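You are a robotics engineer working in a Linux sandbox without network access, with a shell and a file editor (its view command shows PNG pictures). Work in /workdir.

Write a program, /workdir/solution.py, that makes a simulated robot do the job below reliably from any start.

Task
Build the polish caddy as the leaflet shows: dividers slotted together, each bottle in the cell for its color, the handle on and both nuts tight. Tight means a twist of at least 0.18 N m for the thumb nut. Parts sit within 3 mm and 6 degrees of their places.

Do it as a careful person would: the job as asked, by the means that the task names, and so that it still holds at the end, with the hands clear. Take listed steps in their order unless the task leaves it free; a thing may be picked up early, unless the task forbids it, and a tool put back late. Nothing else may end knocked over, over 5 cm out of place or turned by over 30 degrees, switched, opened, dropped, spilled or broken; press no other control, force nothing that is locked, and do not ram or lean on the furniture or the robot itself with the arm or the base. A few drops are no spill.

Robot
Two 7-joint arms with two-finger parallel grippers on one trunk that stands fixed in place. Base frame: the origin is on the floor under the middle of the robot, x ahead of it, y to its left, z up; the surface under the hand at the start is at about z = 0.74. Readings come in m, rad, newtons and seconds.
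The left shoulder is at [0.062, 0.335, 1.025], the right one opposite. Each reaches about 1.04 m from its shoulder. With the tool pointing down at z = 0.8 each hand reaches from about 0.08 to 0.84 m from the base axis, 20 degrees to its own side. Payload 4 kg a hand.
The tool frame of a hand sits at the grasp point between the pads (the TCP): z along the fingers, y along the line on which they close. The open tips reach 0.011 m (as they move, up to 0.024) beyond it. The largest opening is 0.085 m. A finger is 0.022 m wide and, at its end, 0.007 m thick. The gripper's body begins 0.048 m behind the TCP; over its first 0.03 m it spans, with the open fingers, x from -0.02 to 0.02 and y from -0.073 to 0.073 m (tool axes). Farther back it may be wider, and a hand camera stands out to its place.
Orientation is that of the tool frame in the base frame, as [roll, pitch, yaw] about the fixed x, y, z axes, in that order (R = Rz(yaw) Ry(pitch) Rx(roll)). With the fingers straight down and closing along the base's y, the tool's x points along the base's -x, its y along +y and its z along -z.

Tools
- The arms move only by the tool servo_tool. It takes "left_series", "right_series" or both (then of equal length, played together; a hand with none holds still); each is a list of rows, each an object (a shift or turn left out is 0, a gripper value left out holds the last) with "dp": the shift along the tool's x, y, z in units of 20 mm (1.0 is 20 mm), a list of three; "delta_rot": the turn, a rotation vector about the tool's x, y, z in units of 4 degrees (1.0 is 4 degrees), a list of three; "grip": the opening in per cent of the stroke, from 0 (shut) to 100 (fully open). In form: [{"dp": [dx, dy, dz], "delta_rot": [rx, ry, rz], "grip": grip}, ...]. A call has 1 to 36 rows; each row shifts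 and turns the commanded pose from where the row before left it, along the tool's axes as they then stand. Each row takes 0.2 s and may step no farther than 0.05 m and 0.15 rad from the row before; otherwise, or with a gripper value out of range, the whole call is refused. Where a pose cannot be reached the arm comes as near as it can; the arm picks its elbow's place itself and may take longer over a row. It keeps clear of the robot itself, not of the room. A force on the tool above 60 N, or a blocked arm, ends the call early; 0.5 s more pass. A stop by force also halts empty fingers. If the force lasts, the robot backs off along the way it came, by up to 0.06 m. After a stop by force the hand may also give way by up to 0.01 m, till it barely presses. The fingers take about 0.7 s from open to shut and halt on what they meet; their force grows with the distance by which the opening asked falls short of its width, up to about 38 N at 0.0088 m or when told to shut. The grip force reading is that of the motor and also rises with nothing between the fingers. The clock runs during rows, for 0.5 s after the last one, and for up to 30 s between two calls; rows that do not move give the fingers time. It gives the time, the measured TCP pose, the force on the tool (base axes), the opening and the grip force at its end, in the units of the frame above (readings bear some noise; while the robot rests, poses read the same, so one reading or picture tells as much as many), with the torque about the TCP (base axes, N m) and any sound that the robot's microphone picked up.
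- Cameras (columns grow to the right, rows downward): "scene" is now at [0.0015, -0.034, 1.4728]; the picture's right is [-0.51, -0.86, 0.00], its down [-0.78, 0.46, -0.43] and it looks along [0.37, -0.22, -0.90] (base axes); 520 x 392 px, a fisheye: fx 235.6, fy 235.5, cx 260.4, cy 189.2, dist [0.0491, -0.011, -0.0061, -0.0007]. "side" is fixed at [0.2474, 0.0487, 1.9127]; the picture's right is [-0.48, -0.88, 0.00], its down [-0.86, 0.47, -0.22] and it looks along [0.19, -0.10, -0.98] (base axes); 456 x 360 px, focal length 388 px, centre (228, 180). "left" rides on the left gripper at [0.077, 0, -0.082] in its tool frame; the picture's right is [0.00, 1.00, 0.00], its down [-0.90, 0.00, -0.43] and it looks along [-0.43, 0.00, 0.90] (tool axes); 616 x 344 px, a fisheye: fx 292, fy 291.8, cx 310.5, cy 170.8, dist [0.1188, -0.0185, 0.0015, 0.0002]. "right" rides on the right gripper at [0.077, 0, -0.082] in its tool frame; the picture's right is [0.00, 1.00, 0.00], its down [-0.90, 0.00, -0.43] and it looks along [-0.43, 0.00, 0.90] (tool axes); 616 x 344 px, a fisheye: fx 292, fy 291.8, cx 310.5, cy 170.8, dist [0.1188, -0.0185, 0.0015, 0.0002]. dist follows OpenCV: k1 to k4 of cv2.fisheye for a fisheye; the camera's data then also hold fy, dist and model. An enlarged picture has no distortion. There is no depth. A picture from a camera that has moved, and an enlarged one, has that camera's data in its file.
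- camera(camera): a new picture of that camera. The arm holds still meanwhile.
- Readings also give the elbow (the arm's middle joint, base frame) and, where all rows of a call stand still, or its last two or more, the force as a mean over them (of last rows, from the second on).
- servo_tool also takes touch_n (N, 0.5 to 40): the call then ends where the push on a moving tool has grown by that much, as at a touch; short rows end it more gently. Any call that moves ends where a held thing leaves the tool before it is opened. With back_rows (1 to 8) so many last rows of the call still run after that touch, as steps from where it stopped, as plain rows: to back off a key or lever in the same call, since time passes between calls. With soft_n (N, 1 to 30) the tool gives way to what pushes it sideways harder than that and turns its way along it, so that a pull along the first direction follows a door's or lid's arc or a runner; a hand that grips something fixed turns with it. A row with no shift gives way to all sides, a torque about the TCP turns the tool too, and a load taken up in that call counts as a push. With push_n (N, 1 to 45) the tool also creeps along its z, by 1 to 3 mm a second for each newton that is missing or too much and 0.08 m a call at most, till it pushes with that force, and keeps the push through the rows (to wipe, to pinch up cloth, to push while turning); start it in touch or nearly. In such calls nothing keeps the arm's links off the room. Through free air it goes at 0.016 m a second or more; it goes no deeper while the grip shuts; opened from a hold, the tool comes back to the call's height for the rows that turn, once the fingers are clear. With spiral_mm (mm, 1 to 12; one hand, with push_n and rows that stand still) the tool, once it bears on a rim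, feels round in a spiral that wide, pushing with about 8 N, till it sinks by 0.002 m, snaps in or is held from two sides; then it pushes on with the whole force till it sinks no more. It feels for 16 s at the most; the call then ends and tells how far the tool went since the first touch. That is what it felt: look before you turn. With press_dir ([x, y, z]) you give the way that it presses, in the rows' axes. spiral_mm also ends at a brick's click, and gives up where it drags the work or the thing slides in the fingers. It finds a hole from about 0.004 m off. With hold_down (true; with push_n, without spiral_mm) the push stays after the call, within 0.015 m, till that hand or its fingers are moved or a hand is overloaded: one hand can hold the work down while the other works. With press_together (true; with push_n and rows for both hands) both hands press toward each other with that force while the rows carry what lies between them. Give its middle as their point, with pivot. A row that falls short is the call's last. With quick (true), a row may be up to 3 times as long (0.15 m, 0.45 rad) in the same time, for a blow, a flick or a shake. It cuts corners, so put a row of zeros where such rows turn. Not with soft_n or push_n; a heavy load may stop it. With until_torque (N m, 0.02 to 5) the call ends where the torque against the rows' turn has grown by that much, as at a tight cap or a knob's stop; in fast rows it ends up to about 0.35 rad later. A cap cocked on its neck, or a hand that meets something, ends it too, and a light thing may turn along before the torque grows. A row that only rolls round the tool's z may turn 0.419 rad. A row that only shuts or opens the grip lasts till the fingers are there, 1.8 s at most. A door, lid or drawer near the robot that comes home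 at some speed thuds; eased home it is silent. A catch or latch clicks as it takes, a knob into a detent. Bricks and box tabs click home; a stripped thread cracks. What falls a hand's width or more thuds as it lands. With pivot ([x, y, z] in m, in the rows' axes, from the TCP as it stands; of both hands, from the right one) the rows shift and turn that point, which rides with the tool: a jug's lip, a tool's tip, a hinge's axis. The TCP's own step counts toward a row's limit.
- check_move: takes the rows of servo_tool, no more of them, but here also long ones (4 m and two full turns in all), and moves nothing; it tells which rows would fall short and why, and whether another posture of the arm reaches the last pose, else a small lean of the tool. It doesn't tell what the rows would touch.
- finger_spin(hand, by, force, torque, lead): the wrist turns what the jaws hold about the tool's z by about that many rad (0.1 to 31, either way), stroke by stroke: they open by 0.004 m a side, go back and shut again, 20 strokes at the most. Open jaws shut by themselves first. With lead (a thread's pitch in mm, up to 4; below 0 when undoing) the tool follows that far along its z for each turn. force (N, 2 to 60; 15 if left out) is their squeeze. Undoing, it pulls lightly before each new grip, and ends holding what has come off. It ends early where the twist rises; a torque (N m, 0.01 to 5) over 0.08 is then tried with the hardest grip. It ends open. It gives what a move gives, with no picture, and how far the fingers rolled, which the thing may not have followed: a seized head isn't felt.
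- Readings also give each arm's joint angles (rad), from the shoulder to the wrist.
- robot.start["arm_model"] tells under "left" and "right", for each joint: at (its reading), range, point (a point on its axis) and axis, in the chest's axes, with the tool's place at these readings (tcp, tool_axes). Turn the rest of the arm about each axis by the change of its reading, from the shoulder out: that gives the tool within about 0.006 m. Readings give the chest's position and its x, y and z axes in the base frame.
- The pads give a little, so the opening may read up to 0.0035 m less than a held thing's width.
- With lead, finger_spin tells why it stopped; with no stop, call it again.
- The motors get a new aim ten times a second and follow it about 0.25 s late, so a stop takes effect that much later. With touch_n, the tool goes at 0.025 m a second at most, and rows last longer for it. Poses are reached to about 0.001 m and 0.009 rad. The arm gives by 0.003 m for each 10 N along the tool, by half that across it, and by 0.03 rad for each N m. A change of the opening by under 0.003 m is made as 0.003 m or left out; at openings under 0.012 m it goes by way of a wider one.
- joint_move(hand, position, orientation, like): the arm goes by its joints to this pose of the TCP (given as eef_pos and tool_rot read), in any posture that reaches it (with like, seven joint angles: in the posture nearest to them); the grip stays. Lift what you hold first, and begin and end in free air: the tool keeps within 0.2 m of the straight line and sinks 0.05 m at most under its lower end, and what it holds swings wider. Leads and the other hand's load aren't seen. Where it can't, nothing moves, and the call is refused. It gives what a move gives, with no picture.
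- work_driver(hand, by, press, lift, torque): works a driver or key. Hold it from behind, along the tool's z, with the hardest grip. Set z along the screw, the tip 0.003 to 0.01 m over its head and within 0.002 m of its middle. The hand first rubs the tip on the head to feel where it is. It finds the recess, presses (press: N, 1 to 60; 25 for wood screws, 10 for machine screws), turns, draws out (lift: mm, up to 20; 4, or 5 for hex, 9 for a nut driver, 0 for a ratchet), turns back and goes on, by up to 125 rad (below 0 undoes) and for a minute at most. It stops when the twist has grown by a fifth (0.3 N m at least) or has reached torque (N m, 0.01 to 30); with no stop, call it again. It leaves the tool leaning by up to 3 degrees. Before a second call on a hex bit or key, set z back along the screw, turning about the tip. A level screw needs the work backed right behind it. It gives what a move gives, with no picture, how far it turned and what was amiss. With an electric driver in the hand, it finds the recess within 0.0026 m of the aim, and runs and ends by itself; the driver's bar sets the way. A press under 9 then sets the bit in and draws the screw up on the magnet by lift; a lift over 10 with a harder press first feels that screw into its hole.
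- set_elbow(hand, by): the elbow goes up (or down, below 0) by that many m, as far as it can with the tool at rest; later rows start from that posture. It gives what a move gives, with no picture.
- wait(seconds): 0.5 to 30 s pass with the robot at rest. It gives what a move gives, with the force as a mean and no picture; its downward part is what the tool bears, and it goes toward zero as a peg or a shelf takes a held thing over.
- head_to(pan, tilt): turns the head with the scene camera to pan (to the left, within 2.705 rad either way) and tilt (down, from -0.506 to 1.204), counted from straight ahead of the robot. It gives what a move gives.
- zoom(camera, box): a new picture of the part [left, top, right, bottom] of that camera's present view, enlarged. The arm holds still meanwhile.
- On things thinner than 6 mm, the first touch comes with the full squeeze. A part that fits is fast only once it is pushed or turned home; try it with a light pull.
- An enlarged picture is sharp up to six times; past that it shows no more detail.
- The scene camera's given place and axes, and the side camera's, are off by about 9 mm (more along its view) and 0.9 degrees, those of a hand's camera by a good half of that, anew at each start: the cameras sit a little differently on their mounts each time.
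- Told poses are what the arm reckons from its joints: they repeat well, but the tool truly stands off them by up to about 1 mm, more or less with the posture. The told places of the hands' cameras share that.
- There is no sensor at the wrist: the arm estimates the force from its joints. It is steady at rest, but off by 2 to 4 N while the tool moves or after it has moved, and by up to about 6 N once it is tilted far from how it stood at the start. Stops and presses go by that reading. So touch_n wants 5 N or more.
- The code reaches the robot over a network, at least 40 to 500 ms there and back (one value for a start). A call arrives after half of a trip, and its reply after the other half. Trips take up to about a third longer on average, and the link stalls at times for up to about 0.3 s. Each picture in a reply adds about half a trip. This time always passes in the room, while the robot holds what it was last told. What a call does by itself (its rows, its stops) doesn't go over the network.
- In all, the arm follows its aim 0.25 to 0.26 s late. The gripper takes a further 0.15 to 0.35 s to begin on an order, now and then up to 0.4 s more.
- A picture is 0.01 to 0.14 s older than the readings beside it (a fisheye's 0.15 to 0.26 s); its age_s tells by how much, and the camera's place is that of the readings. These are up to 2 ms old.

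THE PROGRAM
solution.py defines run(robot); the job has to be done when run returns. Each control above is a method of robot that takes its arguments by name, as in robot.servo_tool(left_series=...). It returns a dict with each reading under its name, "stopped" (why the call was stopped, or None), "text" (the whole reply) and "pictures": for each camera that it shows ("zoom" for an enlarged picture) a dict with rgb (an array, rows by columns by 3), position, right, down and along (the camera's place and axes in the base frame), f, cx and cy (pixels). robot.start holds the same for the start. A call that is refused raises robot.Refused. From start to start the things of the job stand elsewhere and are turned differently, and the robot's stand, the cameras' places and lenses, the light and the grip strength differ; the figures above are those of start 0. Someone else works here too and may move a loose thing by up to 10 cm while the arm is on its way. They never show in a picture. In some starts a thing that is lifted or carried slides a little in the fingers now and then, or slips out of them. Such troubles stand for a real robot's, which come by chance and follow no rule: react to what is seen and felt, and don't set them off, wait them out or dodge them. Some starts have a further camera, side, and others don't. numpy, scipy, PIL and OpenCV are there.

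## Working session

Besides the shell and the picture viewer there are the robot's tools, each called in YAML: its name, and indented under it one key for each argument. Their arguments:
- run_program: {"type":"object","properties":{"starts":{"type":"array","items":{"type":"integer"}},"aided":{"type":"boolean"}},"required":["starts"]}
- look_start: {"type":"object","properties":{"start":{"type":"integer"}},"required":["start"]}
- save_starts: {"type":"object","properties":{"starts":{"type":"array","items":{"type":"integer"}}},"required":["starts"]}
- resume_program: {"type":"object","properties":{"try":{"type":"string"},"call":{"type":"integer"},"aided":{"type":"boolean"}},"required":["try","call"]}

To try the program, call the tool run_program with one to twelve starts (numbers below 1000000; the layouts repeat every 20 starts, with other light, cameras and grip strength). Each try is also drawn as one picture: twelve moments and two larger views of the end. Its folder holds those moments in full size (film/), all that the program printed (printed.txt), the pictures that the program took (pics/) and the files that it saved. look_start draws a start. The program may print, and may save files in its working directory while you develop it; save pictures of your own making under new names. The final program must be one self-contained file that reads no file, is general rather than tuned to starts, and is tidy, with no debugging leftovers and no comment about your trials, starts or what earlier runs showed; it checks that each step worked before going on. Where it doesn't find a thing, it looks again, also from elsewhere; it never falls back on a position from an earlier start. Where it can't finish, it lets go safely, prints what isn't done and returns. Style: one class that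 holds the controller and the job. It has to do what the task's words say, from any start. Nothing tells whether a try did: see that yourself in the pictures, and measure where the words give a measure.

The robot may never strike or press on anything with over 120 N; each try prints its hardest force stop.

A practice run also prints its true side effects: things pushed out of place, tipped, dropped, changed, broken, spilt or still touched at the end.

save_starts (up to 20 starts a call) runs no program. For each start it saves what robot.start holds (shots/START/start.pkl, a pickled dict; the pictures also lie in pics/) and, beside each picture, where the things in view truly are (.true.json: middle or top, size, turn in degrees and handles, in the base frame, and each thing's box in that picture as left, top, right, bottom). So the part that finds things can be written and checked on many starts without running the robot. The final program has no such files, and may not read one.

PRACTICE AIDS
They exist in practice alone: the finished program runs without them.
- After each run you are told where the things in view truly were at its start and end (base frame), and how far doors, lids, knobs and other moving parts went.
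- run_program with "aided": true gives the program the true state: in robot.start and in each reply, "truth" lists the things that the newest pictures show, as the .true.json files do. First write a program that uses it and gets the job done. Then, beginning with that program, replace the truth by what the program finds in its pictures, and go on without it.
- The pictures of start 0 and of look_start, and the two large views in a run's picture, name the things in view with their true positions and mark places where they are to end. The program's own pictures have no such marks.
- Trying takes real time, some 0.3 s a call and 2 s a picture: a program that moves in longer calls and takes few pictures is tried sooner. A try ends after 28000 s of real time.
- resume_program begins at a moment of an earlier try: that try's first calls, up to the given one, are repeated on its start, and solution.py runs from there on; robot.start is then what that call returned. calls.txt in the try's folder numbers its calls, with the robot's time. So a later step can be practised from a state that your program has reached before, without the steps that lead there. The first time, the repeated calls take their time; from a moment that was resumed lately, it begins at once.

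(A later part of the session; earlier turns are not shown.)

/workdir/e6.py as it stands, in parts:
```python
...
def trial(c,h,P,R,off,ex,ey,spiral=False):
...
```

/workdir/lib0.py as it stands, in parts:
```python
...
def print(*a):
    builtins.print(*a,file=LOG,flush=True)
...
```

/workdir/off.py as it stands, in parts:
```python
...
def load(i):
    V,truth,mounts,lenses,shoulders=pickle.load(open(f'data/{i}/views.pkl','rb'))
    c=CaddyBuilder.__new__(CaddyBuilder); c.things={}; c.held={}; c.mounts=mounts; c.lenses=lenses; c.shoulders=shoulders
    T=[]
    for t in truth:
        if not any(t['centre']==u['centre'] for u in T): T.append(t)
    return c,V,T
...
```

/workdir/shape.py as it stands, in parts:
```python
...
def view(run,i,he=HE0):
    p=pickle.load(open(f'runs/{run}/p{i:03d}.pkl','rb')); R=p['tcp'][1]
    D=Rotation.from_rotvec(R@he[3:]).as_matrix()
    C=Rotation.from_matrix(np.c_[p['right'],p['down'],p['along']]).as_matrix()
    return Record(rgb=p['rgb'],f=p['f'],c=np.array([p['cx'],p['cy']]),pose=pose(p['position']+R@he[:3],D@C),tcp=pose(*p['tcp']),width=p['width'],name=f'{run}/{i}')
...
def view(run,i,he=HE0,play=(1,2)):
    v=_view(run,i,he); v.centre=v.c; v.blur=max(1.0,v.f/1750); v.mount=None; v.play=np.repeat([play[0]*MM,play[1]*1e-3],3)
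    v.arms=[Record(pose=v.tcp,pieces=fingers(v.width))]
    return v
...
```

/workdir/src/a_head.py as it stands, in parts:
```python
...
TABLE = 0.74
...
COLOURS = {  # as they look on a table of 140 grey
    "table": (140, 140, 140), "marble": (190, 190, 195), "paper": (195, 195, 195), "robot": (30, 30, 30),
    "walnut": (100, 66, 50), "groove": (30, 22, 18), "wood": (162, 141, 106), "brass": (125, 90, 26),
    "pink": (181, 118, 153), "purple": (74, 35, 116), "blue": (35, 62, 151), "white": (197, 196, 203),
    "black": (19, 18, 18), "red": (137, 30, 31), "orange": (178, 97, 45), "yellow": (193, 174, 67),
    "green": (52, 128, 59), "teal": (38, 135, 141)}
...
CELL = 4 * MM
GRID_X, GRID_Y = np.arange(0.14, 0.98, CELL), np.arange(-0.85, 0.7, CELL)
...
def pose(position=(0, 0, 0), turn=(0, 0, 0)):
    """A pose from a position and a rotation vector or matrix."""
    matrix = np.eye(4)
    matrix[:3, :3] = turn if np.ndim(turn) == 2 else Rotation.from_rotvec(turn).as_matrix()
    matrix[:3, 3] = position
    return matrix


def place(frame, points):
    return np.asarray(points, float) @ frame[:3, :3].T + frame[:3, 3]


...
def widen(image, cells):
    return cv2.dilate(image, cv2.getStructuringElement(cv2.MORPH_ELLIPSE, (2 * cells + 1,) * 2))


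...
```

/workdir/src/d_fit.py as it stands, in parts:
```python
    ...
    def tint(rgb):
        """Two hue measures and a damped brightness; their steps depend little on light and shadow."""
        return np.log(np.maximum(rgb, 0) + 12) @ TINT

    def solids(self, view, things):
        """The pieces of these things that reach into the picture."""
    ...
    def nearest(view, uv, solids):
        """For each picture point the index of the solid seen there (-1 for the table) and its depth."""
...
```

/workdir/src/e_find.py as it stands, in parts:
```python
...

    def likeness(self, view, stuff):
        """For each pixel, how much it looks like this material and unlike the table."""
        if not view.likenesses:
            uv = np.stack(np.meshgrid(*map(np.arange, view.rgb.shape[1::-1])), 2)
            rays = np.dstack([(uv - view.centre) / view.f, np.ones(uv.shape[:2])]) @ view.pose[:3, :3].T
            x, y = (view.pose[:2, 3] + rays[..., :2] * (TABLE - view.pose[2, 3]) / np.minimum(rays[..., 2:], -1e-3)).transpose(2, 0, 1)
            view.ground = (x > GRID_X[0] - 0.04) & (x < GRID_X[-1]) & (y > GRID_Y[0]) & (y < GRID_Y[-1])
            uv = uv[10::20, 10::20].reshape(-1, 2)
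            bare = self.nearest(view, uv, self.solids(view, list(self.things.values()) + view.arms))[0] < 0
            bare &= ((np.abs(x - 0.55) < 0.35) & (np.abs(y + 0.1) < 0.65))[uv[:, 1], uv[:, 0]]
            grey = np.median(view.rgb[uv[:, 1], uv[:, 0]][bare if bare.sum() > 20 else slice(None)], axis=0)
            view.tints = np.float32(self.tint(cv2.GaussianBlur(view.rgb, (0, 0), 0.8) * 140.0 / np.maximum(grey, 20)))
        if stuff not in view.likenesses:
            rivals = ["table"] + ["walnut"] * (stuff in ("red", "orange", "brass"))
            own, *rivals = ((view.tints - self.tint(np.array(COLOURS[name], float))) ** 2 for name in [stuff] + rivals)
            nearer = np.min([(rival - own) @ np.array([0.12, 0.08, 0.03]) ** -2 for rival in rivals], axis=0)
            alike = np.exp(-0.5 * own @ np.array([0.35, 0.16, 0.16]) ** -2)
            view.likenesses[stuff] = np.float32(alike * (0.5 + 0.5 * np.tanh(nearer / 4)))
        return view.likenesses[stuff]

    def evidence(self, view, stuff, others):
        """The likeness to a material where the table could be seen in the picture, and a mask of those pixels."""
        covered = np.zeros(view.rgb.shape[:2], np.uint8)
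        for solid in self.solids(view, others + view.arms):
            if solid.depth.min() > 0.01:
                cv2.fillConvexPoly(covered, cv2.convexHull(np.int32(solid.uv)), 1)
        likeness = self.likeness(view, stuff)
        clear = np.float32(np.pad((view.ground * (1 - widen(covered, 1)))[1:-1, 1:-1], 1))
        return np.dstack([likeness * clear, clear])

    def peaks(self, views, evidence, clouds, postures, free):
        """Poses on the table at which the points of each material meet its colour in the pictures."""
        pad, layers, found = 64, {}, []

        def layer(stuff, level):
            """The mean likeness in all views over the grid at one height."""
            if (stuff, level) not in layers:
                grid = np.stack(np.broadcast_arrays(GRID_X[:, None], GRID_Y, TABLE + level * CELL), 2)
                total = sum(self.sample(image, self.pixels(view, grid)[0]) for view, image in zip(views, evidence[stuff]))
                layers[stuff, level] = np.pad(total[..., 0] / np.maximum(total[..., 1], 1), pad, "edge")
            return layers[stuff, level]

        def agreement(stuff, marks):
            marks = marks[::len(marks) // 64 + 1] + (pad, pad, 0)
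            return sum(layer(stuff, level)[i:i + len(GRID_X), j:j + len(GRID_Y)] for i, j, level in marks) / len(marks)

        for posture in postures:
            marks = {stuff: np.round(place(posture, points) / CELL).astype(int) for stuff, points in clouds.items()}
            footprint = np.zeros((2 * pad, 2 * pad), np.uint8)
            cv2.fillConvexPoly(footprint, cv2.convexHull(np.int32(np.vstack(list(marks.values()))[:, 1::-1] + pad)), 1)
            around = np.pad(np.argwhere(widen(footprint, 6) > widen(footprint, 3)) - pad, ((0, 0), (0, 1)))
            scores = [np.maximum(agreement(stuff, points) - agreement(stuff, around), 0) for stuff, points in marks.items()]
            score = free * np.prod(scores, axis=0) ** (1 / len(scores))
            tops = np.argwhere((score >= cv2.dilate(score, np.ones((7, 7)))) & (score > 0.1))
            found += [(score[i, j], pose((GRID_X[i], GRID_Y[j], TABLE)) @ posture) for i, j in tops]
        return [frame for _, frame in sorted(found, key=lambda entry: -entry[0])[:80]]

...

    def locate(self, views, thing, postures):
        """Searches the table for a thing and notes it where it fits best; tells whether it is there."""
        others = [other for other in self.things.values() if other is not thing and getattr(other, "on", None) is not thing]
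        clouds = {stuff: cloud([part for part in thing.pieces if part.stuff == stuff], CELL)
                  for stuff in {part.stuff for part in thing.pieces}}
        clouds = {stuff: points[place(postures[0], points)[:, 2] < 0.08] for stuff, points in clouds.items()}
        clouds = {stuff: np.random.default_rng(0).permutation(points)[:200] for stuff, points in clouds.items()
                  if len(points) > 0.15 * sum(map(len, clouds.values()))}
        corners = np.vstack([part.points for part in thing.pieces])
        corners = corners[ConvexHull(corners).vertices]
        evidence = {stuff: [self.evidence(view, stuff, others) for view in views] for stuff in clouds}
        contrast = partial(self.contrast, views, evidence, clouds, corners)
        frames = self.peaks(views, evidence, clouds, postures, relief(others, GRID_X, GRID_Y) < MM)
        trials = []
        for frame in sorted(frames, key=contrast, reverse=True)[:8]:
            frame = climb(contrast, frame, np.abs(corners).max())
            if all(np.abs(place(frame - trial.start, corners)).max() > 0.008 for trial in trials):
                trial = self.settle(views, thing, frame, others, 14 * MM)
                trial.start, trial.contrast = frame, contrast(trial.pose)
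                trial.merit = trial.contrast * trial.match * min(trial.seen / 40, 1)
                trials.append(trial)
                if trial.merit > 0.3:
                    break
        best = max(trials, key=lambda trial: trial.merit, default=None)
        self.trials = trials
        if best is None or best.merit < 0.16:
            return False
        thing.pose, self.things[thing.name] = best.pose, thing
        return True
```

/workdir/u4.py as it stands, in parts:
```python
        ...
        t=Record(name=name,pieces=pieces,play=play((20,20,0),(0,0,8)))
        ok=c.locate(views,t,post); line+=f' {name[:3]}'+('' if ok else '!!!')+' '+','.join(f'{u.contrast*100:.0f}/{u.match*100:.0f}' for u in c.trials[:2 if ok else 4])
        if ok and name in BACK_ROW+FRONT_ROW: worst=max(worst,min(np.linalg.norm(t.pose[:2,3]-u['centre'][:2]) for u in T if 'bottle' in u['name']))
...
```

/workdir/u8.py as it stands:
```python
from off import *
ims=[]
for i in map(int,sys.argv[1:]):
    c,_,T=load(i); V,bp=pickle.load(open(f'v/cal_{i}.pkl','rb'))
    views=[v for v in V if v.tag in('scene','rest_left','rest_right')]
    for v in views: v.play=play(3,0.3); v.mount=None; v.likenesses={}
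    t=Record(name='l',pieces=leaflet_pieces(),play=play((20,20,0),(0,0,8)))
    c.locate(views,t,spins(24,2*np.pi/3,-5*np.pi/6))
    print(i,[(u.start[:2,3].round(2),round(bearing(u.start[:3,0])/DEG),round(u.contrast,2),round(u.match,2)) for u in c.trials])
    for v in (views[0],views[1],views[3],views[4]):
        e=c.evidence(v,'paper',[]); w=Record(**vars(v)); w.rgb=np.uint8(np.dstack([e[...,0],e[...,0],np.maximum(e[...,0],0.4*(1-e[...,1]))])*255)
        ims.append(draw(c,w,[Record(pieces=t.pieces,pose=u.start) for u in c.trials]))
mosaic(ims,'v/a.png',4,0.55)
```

```bash
cd /workdir; python3 - <<'E'
s=open('/workdir/src/e_find.py').read()
s=s.replace('def locate(self, views, thing, postures):','def locate(self, views, thing, postures, height=0.08):').replace('[:, 2] < 0.08]','[:, 2] < height]')
s=s.replace('''        best = max(trials, key=lambda trial: trial.merit, default=None)''','''        best = max((trial for trial in trials if trial.match > 0.45), key=lambda trial: trial.merit, default=None)''').replace('best.merit < 0.16','best.merit < 0.1')
open('/workdir/src/e_find.py','w').write(s)
E
sed -i "s/ok=c.locate(views,t,post)/ok=c.locate(views,t,post,0.018 if name=='leaflet' else 0.08)/" u4.py
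export OMP_NUM_THREADS=1 OPENBLAS_NUM_THREADS=1; (python3 u4.py 0 2 7 9 11 1 3 4 5 6 > /tmp/a.txt 2>&1 & python3 u4.py 12 13 14 15 19 8 10 16 17 > /tmp/b.txt 2>&1; wait); cat /tmp/a.txt /tmp/b.txt | sed -E 's/ (red|ora|yel|gre|tea|pin|pur|blu) [0-9/,]+//g'
```

```text
0 bas 51/90 rac 78/92 lea 29/44,22/7 str 50/91 whi 38/76,22/18 bla 66/80 nut 58/96 nut 54/95 worst 2 11s
2 bas 50/78 rac 81/79 lea!!! 19/7,14/29,23/9,12/28 str 59/84 whi 52/79 bla 65/58 nut 56/97 nut 52/96 worst 2 11s
7 bas 47/89 rac 85/88 lea!!! 6/26,9/32,16/49,7/34 str 57/88 whi 49/91 bla 62/84 nut 45/94 nut 41/90 worst 2 10s
9 bas 53/84 rac 77/86 lea 51/86 str 54/87 whi 25/63,21/19 bla 65/86 nut 51/97 nut 50/98 worst 4 10s
11 bas 43/72 rac 87/88 lea 26/30,16/27 str 52/78 whi 55/87 bla 64/70 nut 45/90 nut 36/95 worst 2 9s
1 bas 46/75 rac 86/87 lea 21/28,24/30 str 45/31,55/78 whi 60/86 bla 62/71 nut 52/96 nut 44/91 worst 1 9s
3 bas 47/74 rac 80/94 lea!!! 20/26,16/26,10/32,16/7 str 46/81 whi 64/91 bla 58/73 nut 47/95 nut 41/91 worst 4 10s
4 bas 47/81 rac 86/86 lea 23/31,22/31 str 52/82 whi 60/88 bla 64/76 nut 50/98 nut 50/99 worst 2 9s
5 bas 45/79 rac 84/81 lea 49/90 str 64/80 whi 46/66,16/16 bla 63/79 nut 45/91 nut 33/82 worst 2 10s
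6 bas 49/73 rac 87/97 lea 17/32,31/43 str 53/78 whi 51/88 bla 67/66 nut 50/95 nut 47/92 worst 4 9s
12 bas 50/74 rac 76/90 lea 24/40,16/10 str 60/80 whi 23/55,31/28 bla 63/62 nut 52/89 nut 45/80 worst 4 11s
13 bas 49/74 rac 83/84 lea 59/88 str 59/80 whi 56/93 bla 62/77 nut 49/96 nut 47/97 worst 5 8s
14 bas 47/81 rac 81/75 lea 15/14,52/90 str 56/82 whi 62/89 bla 61/60 nut 53/97 nut 47/95 worst 3 8s
15 bas 51/76 rac 72/80 lea 16/11,-20/11 str 49/78 whi 56/86 bla 64/76 nut 49/93 nut 51/98 worst 2 9s
19 bas 48/74 rac 81/88 lea!!! 30/6,19/32,12/33,20/30 str 50/79 whi 54/86 bla 51/85 nut 48/96 nut 47/94 worst 3 9s
8 bas 46/71 rac 85/93 lea 27/33,21/30 str 56/73 whi 54/89 bla 62/67 nut 50/87 nut 49/89 worst 1 9s
10 bas 52/86 rac 82/94 lea 24/29,29/26 str 47/82 whi 48/87 bla 64/75 nut 50/94 nut 44/92 worst 6 8s
16 bas 52/80 rac 82/92 lea 59/90 str 46/85 whi 51/88 bla 66/79 nut 51/92 nut 49/96 worst 4 8s
17 bas 49/83 rac 84/89 lea!!! 20/32,21/31,21/32,19/30 str 46/80 whi 57/87 bla 65/77 nut 54/97 nut 46/97 worst 4 9s
```

```bash
cd /workdir; python3 - <<'E'
s=open('/workdir/src/e_find.py').read()
s=s.replace('def peaks(self, views, evidence, clouds, postures, free):','def peaks(self, views, evidence, clouds, corners, postures, free):').replace('self.peaks(views, evidence, clouds, postures','self.peaks(views, evidence, clouds, corners, postures')
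s=s.replace('''            footprint = np.zeros((2 * pad, 2 * pad), np.uint8)
            cv2.fillConvexPoly(footprint, cv2.convexHull(np.int32(np.vstack(list(marks.values()))[:, 1::-1] + pad)), 1)
            around = np.pad(np.argwhere(widen(footprint, 6) > widen(footprint, 3)) - pad, ((0, 0), (0, 1)))
''','''            hidden = np.zeros((2 * pad, 2 * pad), np.uint8)  # the table under and behind the thing
            cv2.fillConvexPoly(hidden, cv2.convexHull(np.int32(place(posture, corners) @ [[0, 1], [1, 0], [0, 0.7]] / CELL + pad)), 1)
            around = np.pad(np.argwhere(widen(hidden, 5) > widen(hidden, 2)) - pad, ((0, 0), (0, 1)))
''')
s=s.replace('agreement(stuff, points) - agreement(stuff, around), 0)','agreement(stuff, points) - 1.5 * agreement(stuff, around), 0)')
s=s.replace('''    def locate(self, views, thing, postures, height=0.08):''','''    def locate(self, views, thing, postures):''').replace('[:, 2] < height]','[:, 2] < 0.08]')
open('/workdir/src/e_find.py','w').write(s)
E
sed -i "s/ok=c.locate(views,t,post,0.018 if name=='leaflet' else 0.08)/ok=c.locate(views,t,post)/" u4.py
export OMP_NUM_THREADS=1 OPENBLAS_NUM_THREADS=1; (python3 u4.py 0 2 7 9 11 1 3 4 5 6 > /tmp/a.txt 2>&1 & python3 u4.py 12 13 14 15 19 8 10 16 17 > /tmp/b.txt 2>&1; wait); cat /tmp/a.txt /tmp/b.txt | sed -E 's/ (red|ora|yel|gre|tea|pin|pur|blu) [0-9/,]+//g'
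```

```text
0 bas 51/90 rac 78/90 lea 47/98 str 50/91 whi 38/76,23/17 bla 66/80 nut 58/96 nut 54/95 worst 2 9s
2 bas 50/78 rac 81/79 lea 48/92 str 60/84 whi 52/80 bla 65/58 nut 56/97 nut 52/96 worst 4 9s
7 bas 47/89 rac 85/88 lea!!! 28/28,35/18,30/10,19/12 str 57/88 whi 49/91 bla 62/84 nut 45/94 nut 41/90 worst 2 9s
9 bas 53/84 rac 77/86 lea!!! 20/8,21/5,26/8,15/41 str 54/87 whi 25/63,19/19 bla 65/86 nut 51/97 nut 50/98 worst 4 11s
11 bas 43/72 rac 87/88 lea 39/93 str 52/78 whi 55/87 bla 64/70 nut 45/90 nut 36/95 worst 2 9s
1 bas 46/75 rac 86/87 lea!!! 8/16,27/19,32/16,23/22 str 41/78 whi 59/86 bla 62/71 nut 52/96 nut 44/91 worst 1 9s
3 bas 47/74 rac 80/93 lea 46/95 str 50/81 whi 64/91 bla 59/73 nut 47/95 nut 41/91 worst 4 8s
4 bas 47/81 rac 86/86 lea 35/95 str 52/82 whi 60/88 bla 64/76 nut 50/98 nut 50/99 worst 2 8s
5 bas 45/79 rac 84/81 lea 44/88 str 64/80 whi 46/66,16/16 bla 65/78 nut 45/91 nut 33/82 worst 2 10s
6 bas 49/73 rac 87/97 lea 37/18,32/44 str 53/78 whi 51/88 bla 67/66 nut 50/95 nut 47/92 worst 4 9s
12 bas 50/74 rac 76/90 lea 46/92 str 60/80 whi 22/56,15/28 bla 63/62 nut 52/89 nut 45/80 worst 4 9s
13 bas 49/74 rac 83/84 lea 33/46,26/45 str 59/80 whi 57/93 bla 62/81 nut 49/96 nut 47/97 worst 5 8s
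14 bas 47/81 rac 81/75 lea 45/90 str 56/82 whi 62/89 bla 61/60 nut 53/97 nut 47/95 worst 3 8s
15 bas 51/76 rac 72/80 lea 42/91 str 49/78 whi 56/86 bla 64/76 nut 49/93 nut 51/98 worst 2 8s
19 bas 48/74 rac 81/88 lea!!! 15/6,16/20,12/33,6/7 str 50/79 whi 54/86 bla 51/86 nut 48/96 nut 47/94 worst 3 10s
8 bas 46/71 rac 85/93 lea!!! 27/45,24/30,15/23,11/31 str 55/73 whi 54/89 bla 62/67 nut 50/87 nut 49/89 worst 1 9s
10 bas 52/86 rac 82/94 lea!!! 30/17,21/41,13/32,9/14 str 44/82 whi 48/87 bla 63/77 nut 50/94 nut 44/92 worst 6 10s
16 bas 52/80 rac 82/91 lea 44/90 str 46/85 whi 51/88 bla 66/79 nut 51/92 nut 49/96 worst 4 8s
17 bas 49/83 rac 84/89 lea 22/47,45/94 str 48/80 whi 57/87 bla 65/77 nut 54/97 nut 46/97 worst 4 9s
```

```bash
cd /workdir; export OMP_NUM_THREADS=1 OPENBLAS_NUM_THREADS=1; python3 u8.py 7 9 19 8 | sed 's/np.float64//g; s/array//g'
```

```text
7 [(([0.26, 0.45]), -91, (0.3), (0.28)), (([0.26, 0.46]), -91, (0.29), (0.29)), (([0.79, 0.37]), -80, (0.35), (0.18)), (([0.78, 0.37]), -82, (0.34), (0.18)), (([0.79, 0.34]), -76, (0.3), (0.1)), (([0.78, 0.25]), -130, (0.19), (0.12)), (([0.74, 0.35]), -60, (0.11), (0.21))]
9 [(([0.67, 0.34]), -80, (0.15), (0.41)), (([0.26, 0.45]), -90, (0.17), (0.18)), (([ 0.42, -0.19]), -86, (0.15), (0.2)), (([0.22, 0.38]), -32, (0.19), (0.08)), (([ 0.42, -0.21]), -87, (0.16), (0.23)), (([0.78, 0.17]), -73, (0.2), (0.23)), (([0.22, 0.41]), -51, (0.19), (0.11)), (([ 0.42, -0.13]), -90, (0.11), (0.2))]
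19 [(([0.28, 0.41]), -60, (0.14), (0.09)), (([0.8 , 0.17]), -80, (0.22), (0.2)), (([0.8 , 0.17]), -89, (0.16), (0.2)), (([0.29, 0.38]), -72, (0.12), (0.1)), (([0.8, 0.1]), -93, (0.11), (0.17)), (([0.78, 0.17]), -95, (0.11), (0.2)), (([ 0.48, -0.1 ]), -92, (0.12), (0.23)), (([0.3 , 0.37]), -77, (0.1), (0.1))]
8 [(([0.36, 0.41]), -91, (0.27), (0.3)), (([0.35, 0.33]), -85, (0.21), (0.21)), (([0.8 , 0.35]), -88, (0.27), (0.45)), (([0.36, 0.49]), -90, (0.15), (0.23)), (([0.36, 0.38]), -90, (0.19), (0.28)), (([ 0.35, -0.42]), -95, (0.15), (0.23))]
```

View /workdir/v/a.png

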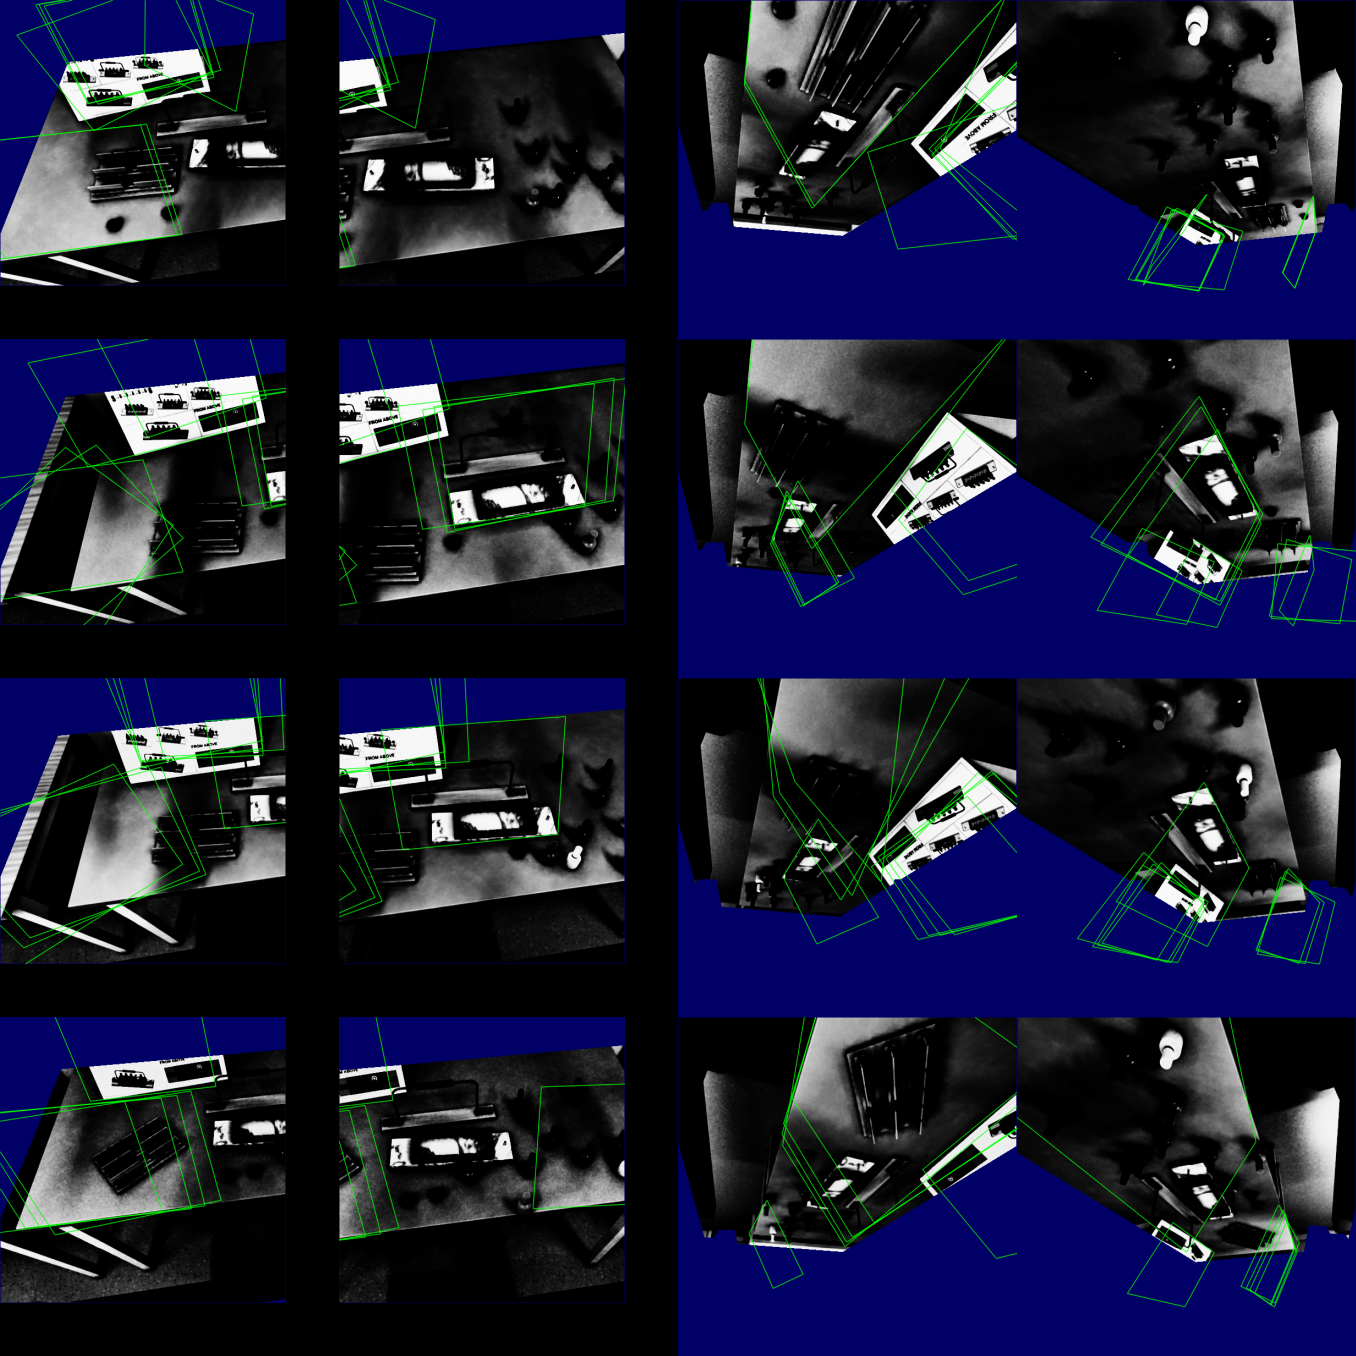

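```bash
cd /workdir; python3 - <<'E'
s=open('/workdir/src/e_find.py').read()
a=s.index('    def likeness'); b=s.index('    def evidence')
s=s[:a]+'''    def balance(self, view):
        """Notes where a picture could show the table, and its tints as under even, white light."""
        uv = np.stack(np.meshgrid(*map(np.arange, view.rgb.shape[1::-1])), 2)
        rays = np.dstack([(uv - view.centre) / view.f, np.ones(uv.shape[:2])]) @ view.pose[:3, :3].T
        spots = view.pose[:2, 3] + rays[..., :2] * (TABLE - view.pose[2, 3]) / np.minimum(rays[..., 2:], -1e-3)
        view.ground = ((spots > (GRID_X[0] - 0.04, GRID_Y[0])) & (spots < (GRID_X[-1], GRID_Y[-1]))).all(2)
        middle = np.clip((spots - (0.55, -0.1)) / (0.35, 0.65), -1, 1)
        uv = uv[5::10, 5::10].reshape(-1, 2)
        bare = self.nearest(view, uv, self.solids(view, list(self.things.values()) + view.arms))[0] < 0
        bare &= (np.abs(middle[uv[:, 1], uv[:, 0]]) < 1).all(1)
        u, v = uv[bare if bare.sum() > 40 else slice(None)].T
        rgb = cv2.GaussianBlur(view.rgb, (0, 0), 0.8) + 1.0
        rgb *= 140 / np.median(rgb[v, u], axis=0)
        terms = np.dstack([np.ones(rgb.shape[:2]), middle, middle ** 2, middle.prod(2)])
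        light, slope = np.log(rgb[v, u] / 140), np.zeros(6)
        for _ in range(6):
            weighted = terms[v, u].T / (1 + (((light.T - terms[v, u] @ slope) / 0.1) ** 2).mean(0)) ** 2
            slope = np.linalg.solve(weighted @ terms[v, u] + 3 * np.eye(6), weighted @ light.mean(1))
        view.tints = np.float32(self.tint(rgb / np.exp(np.clip(terms @ slope, -0.3, 0.3))[..., None]))

    def likeness(self, view, stuff):
        """For each pixel, how much it looks like this material and unlike the table."""
        if not view.likenesses:
            self.balance(view)
        if stuff not in view.likenesses:
            rivals = ["table"] + ["walnut"] * (stuff in ("red", "orange", "brass"))
            own, *rivals = ((view.tints - self.tint(np.array(COLOURS[name], float))) ** 2 for name in [stuff] + rivals)
            nearer = np.min([(rival - own) @ np.array([0.12, 0.08, 0.03]) ** -2 for rival in rivals], axis=0)
            alike = np.float32(np.exp(-0.5 * own @ np.array([0.35, 0.16, 0.16]) ** -2) * (0.5 + 0.5 * np.tanh(nearer / 4)))
            view.likenesses[stuff] = cv2.morphologyEx(alike, cv2.MORPH_CLOSE, np.ones((31, 31))) if stuff == "paper" else alike
        return view.likenesses[stuff]

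'''+s[b:]
open('/workdir/src/e_find.py','w').write(s)
E
export OMP_NUM_THREADS=1 OPENBLAS_NUM_THREADS=1; (python3 u4.py 0 2 7 9 11 1 3 4 5 6 > /tmp/a.txt 2>&1 & python3 u4.py 12 13 14 15 19 8 10 16 17 > /tmp/b.txt 2>&1; wait); cat /tmp/a.txt /tmp/b.txt | sed -E 's/ (red|ora|yel|gre|tea|pin|pur|blu) [0-9/,]+//g'
```

```text
0 bas 52/90 rac 79/90 lea 54/98 str 49/91 whi 38/76,-2/44 bla 65/81 nut 56/96 nut 54/95 worst 3 11s
2 bas 49/78 rac 78/79 lea 52/92 str 60/84 whi 49/80 bla 66/62 nut 55/97 nut 46/96 worst 2 10s
7 bas 46/89 rac 85/88 lea 39/76,39/91 str 59/89 whi 48/91 bla 64/84 nut 43/94 nut 39/90 worst 2 9s
9 bas 52/84 rac 74/86 lea 51/86 str 55/87 whi 38/20,18/63 bla 66/86 nut 48/97 nut 48/98 worst 4 11s
11 bas 43/72 rac 86/88 lea 66/93 str 51/78 whi 54/87 bla 65/70 nut 41/90 nut 33/95 worst 2 9s
1 bas 47/75 rac 86/87 lea 37/95 str 54/78 whi 57/86 bla 62/71 nut 50/96 nut 41/91 worst 1 9s
3 bas 46/74 rac 78/93 lea 43/96 str 51/82 whi 58/91 bla 60/73 nut 46/96 nut 39/91 worst 4 9s
4 bas 46/81 rac 85/86 lea 57/95 str 52/82 whi 58/88 bla 64/76 nut 48/99 nut 49/98 worst 2 9s
5 bas 45/79 rac 84/81 lea 56/88 str 62/80 whi 45/65,8/62 bla 65/78 nut 44/91 nut 30/82 worst 3 11s
6 bas 48/71 rac 86/97 lea 36/94 str 55/78 whi 47/88 bla 68/66 nut 47/93 nut 44/92 worst 4 9s
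12 bas 50/74 rac 73/90 lea 38/90 str 59/80 whi 22/54,18/9 bla 65/59 nut 50/89 nut 42/77 worst 4 11s
13 bas 48/74 rac 82/84 lea 60/88 str 58/80 whi 50/93 bla 62/80 nut 47/96 nut 45/97 worst 5 9s
14 bas 45/81 rac 79/75 lea 55/90 str 56/82 whi 57/89 bla 61/60 nut 51/97 nut 46/95 worst 3 9s
15 bas 51/76 rac 70/80 lea 33/91 str 47/78 whi 52/86 bla 64/80 nut 45/93 nut 48/98 worst 3 9s
19 bas 48/74 rac 80/89 lea 41/89 str 52/79 whi 53/86 bla 52/72 nut 46/96 nut 45/94 worst 3 9s
8 bas 45/71 rac 84/93 lea 56/94 str 54/73 whi 53/89 bla 63/67 nut 47/87 nut 46/89 worst 1 9s
10 bas 51/86 rac 81/94 lea 48/95 str 46/82 whi 43/87 bla 63/77 nut 47/94 nut 42/91 worst 6 9s
16 bas 52/80 rac 81/91 lea 41/90 str 45/85 whi 47/88 bla 69/77 nut 48/92 nut 47/96 worst 4 9s
17 bas 50/83 rac 84/89 lea 52/95 str 47/80 whi 58/87 bla 66/77 nut 52/97 nut 44/97 worst 4 9s
```

```bash
cd /workdir; python3 - <<'E'
import pickle,numpy as np
for i in range(20):
    T=pickle.load(open(f'data/{i}/views.pkl','rb'))[1]
    print(i,[t['centre'][2] for t in T if t['name']=='caddy base'][:1],end=' ')
print(); print(T[0]); print({t['name'] for t in T})
E
cat e9.py | head -70; grep -n "" runs/013_start0/log.txt | tail -30 | cut -c1-220
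```

```text
0 [0.759] 1 [0.759] 2 [0.759] 3 [0.759] 4 [0.759] 5 [0.759] 6 [0.759] 7 [0.759] 8 [0.759] 9 [0.759] 10 [0.759] 11 [0.759] 12 [0.759] 13 [0.759] 14 [0.759] 15 [0.759] 16 [0.759] 17 [0.759] 18 [0.759] 19 [0.759] 
{'name': 'caddy base', 'centre': [0.524, -0.142, 0.759], 'size': [0.336, 0.095, 0.038], 'yaw': -94.0, 'tilt': 0, 'foot_top_z': [0.74, 0.778]}
{'long divider', 'short divider', 'gel polish bottle', 'caddy base'}
def scene(c,P,r=25):
    uv=project(c.sc,P); return c.keep('left',c.zoom('scene',[uv[0]-r,uv[1]-r,uv[0]+r,uv[1]+r]))
def run(robot):
    c=Ctl(robot); d=np.radians; h='left'
    c.last=c.call('wait',seconds=0.5)
    c.sc=c.cam('scene')
    S=c.pose(h)[0]; print(S,c.last['left_ft_force'],c.last['left_ft_torque'])
    def side():
        p=c.cam('right'); uv=project(p,S+[0,0,0.04]); c.keep('right',c.zoom('right',[uv[0]-90,max(0,uv[1]-90),uv[0]+90,min(344,uv[1]+90)]))
    a=d(35); R=c.orient(d(10),-d(75)*np.array([-np.sin(d(10)),np.cos(d(10)),0]))
    def rows(ang,n,dz=0,g=None):
        r={'delta_rot':[0,0,ang/n/4],'dp':[0,0,dz/n/20]}
        if g is not None: r['grip']=g
        return [r]*n
    def rep(tag,r): print(tag,((c.pose(h)[0]-S)*1e3).round(1),np.degrees(c.heading(c.pose(h)[1])[0]).round(1),r['left_width'],r['left_gripper_force'],r['left_ft_force'],r['left_ft_torque'],r['time_s'],(r['stopped'] or '')[:70],r.get('sound',''))
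    rep('turn',c.call('servo_tool',left_series=rows(30,3,0.08),until_torque=0.25))
    for k in range(16):
        r=c.call('servo_tool',left_series=[{'grip':38}]+rows(-60,3)+[{}]+[{'grip':0}])
        if k<3: rep('back',r)
        r=c.call('servo_tool',left_series=rows(60,4,0.167),until_torque=0.25); rep('turn',r)
        if k%5==0: c.keep(h,c.zoom(h,[210,60,410,290])); scene(c,S,35)
        if r['stopped']: print(r['text']); break
    c.grip(h,38); c.keep(h,c.zoom(h,[210,60,410,290]))
    c.go(h,S+[0,0,0.15],c.pose(h)[1]); c.go(h,S+[0,0,0.15],c.orient(d(90)));c.go(h,S+[0.04,0.0,0.10],c.orient(d(90)))
    c.look(h,S-[0,0,0.025],0.06)
    P=np.array([0.42,0.12,1.0]); c.go(h,P,c.orient(0))
    c.go('right',[0.42,-0.3,1.02],c.orient(d(60)))
    c.go('right',[0.42,-0.2,1.0],c.orient(d(90),[d(85),0,0]))
    c.keep('right',c.cam('right'))
    p=c.cam('right'); uv=project(p,P+[0,0,0.08]); c.keep('right',c.zoom('right',[uv[0]-110,max(0,uv[1]-110),uv[0]+110,min(344,uv[1]+110)])); pickle.dump(c.pose(h),open('a.pkl','wb'))
    c.go(h,P,c.orient(d(90)))
    c.keep('right',c.zoom('right',[uv[0]-110,max(0,uv[1]-110),uv[0]+110,min(344,uv[1]+110)])); pickle.dump(c.pose(h),open('b.pkl','wb'))
1:left go [0.42 0.14 0.98] err [-0.2  0.1 -0.6] [ 0.03  0.11 -0.11] F [0.3, -1.2, -0.2] q [ 0.6   0.3   0.16  1.73 -0.05  1.12 -0.43] None 5.3
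2:right go [ 0.42 -0.3   1.02] err [ 0.4  0.1 -1. ] [-0.09  0.08  0.33] F [1.7, 0.4, -0.6] q [ 0.5   0.16  0.49  1.78 -0.08  1.21  1.07] None 12.2
3:right go [ 0.42 -0.2   0.99] err [ 0.8 -0.7  0. ] [ 0.2  -0.22 -0.18] F [-1.4, -2.3, 0.0] q [-0.37  0.81  0.14  2.02 -1.13  1.71  2.91] None 16.2
4:left go [0.42 0.14 0.98] err [0.  0.4 0.3] [ 0.03  0.11 -0.  ] F [0.0, -1.6, -0.1] q [ 0.6   0.3   0.16  1.73 -0.05  1.12 -0.43] None 17.9
5:left go [0.42 0.14 0.98] err [-0.1 -0.8  0.2] [ 0.   -0.32  0.01] F [-0.8, 0.5, 0.3] q [ 0.85  0.31  0.48  1.74 -0.16  1.12 -1.89] None 21.9
6:left go [0.42 0.14 0.98] err [ 0.2 -0.5  0.7] [ 0.    0.02 -0.13] F [-1.3, -0.8, -0.7] q [ 0.4   0.3  -0.11  1.72  0.04  1.12  1.05] None 28.2
7:right go [ 0.3  -0.5   1.05] err [-0.6  1.2  1.1] [-0.32 -0.23 -0.12] F [0.0, 0.3, -0.4] q [-0.13 -0.04  0.47  1.88  0.02  1.29  0.59] None 34.2
8:left go [ 0.365 -0.08   0.84 ] err [-0.5  1.6  0.1] [-0.    0.09  0.1 ] F [0.0, 0.5, -1.7] q [ 0.85  0.7  -0.12  1.57  0.1   0.88  0.56] None 37.2
9:left go [0.58 0.   0.84] err [ 0.2 -1.1  0. ] [ 0.09  0.17 -0.17] F [0.0, -2.5, -1.4] q [ 0.69  0.92  0.28  1.1  -0.25  1.16 -0.41] None 154.2
```

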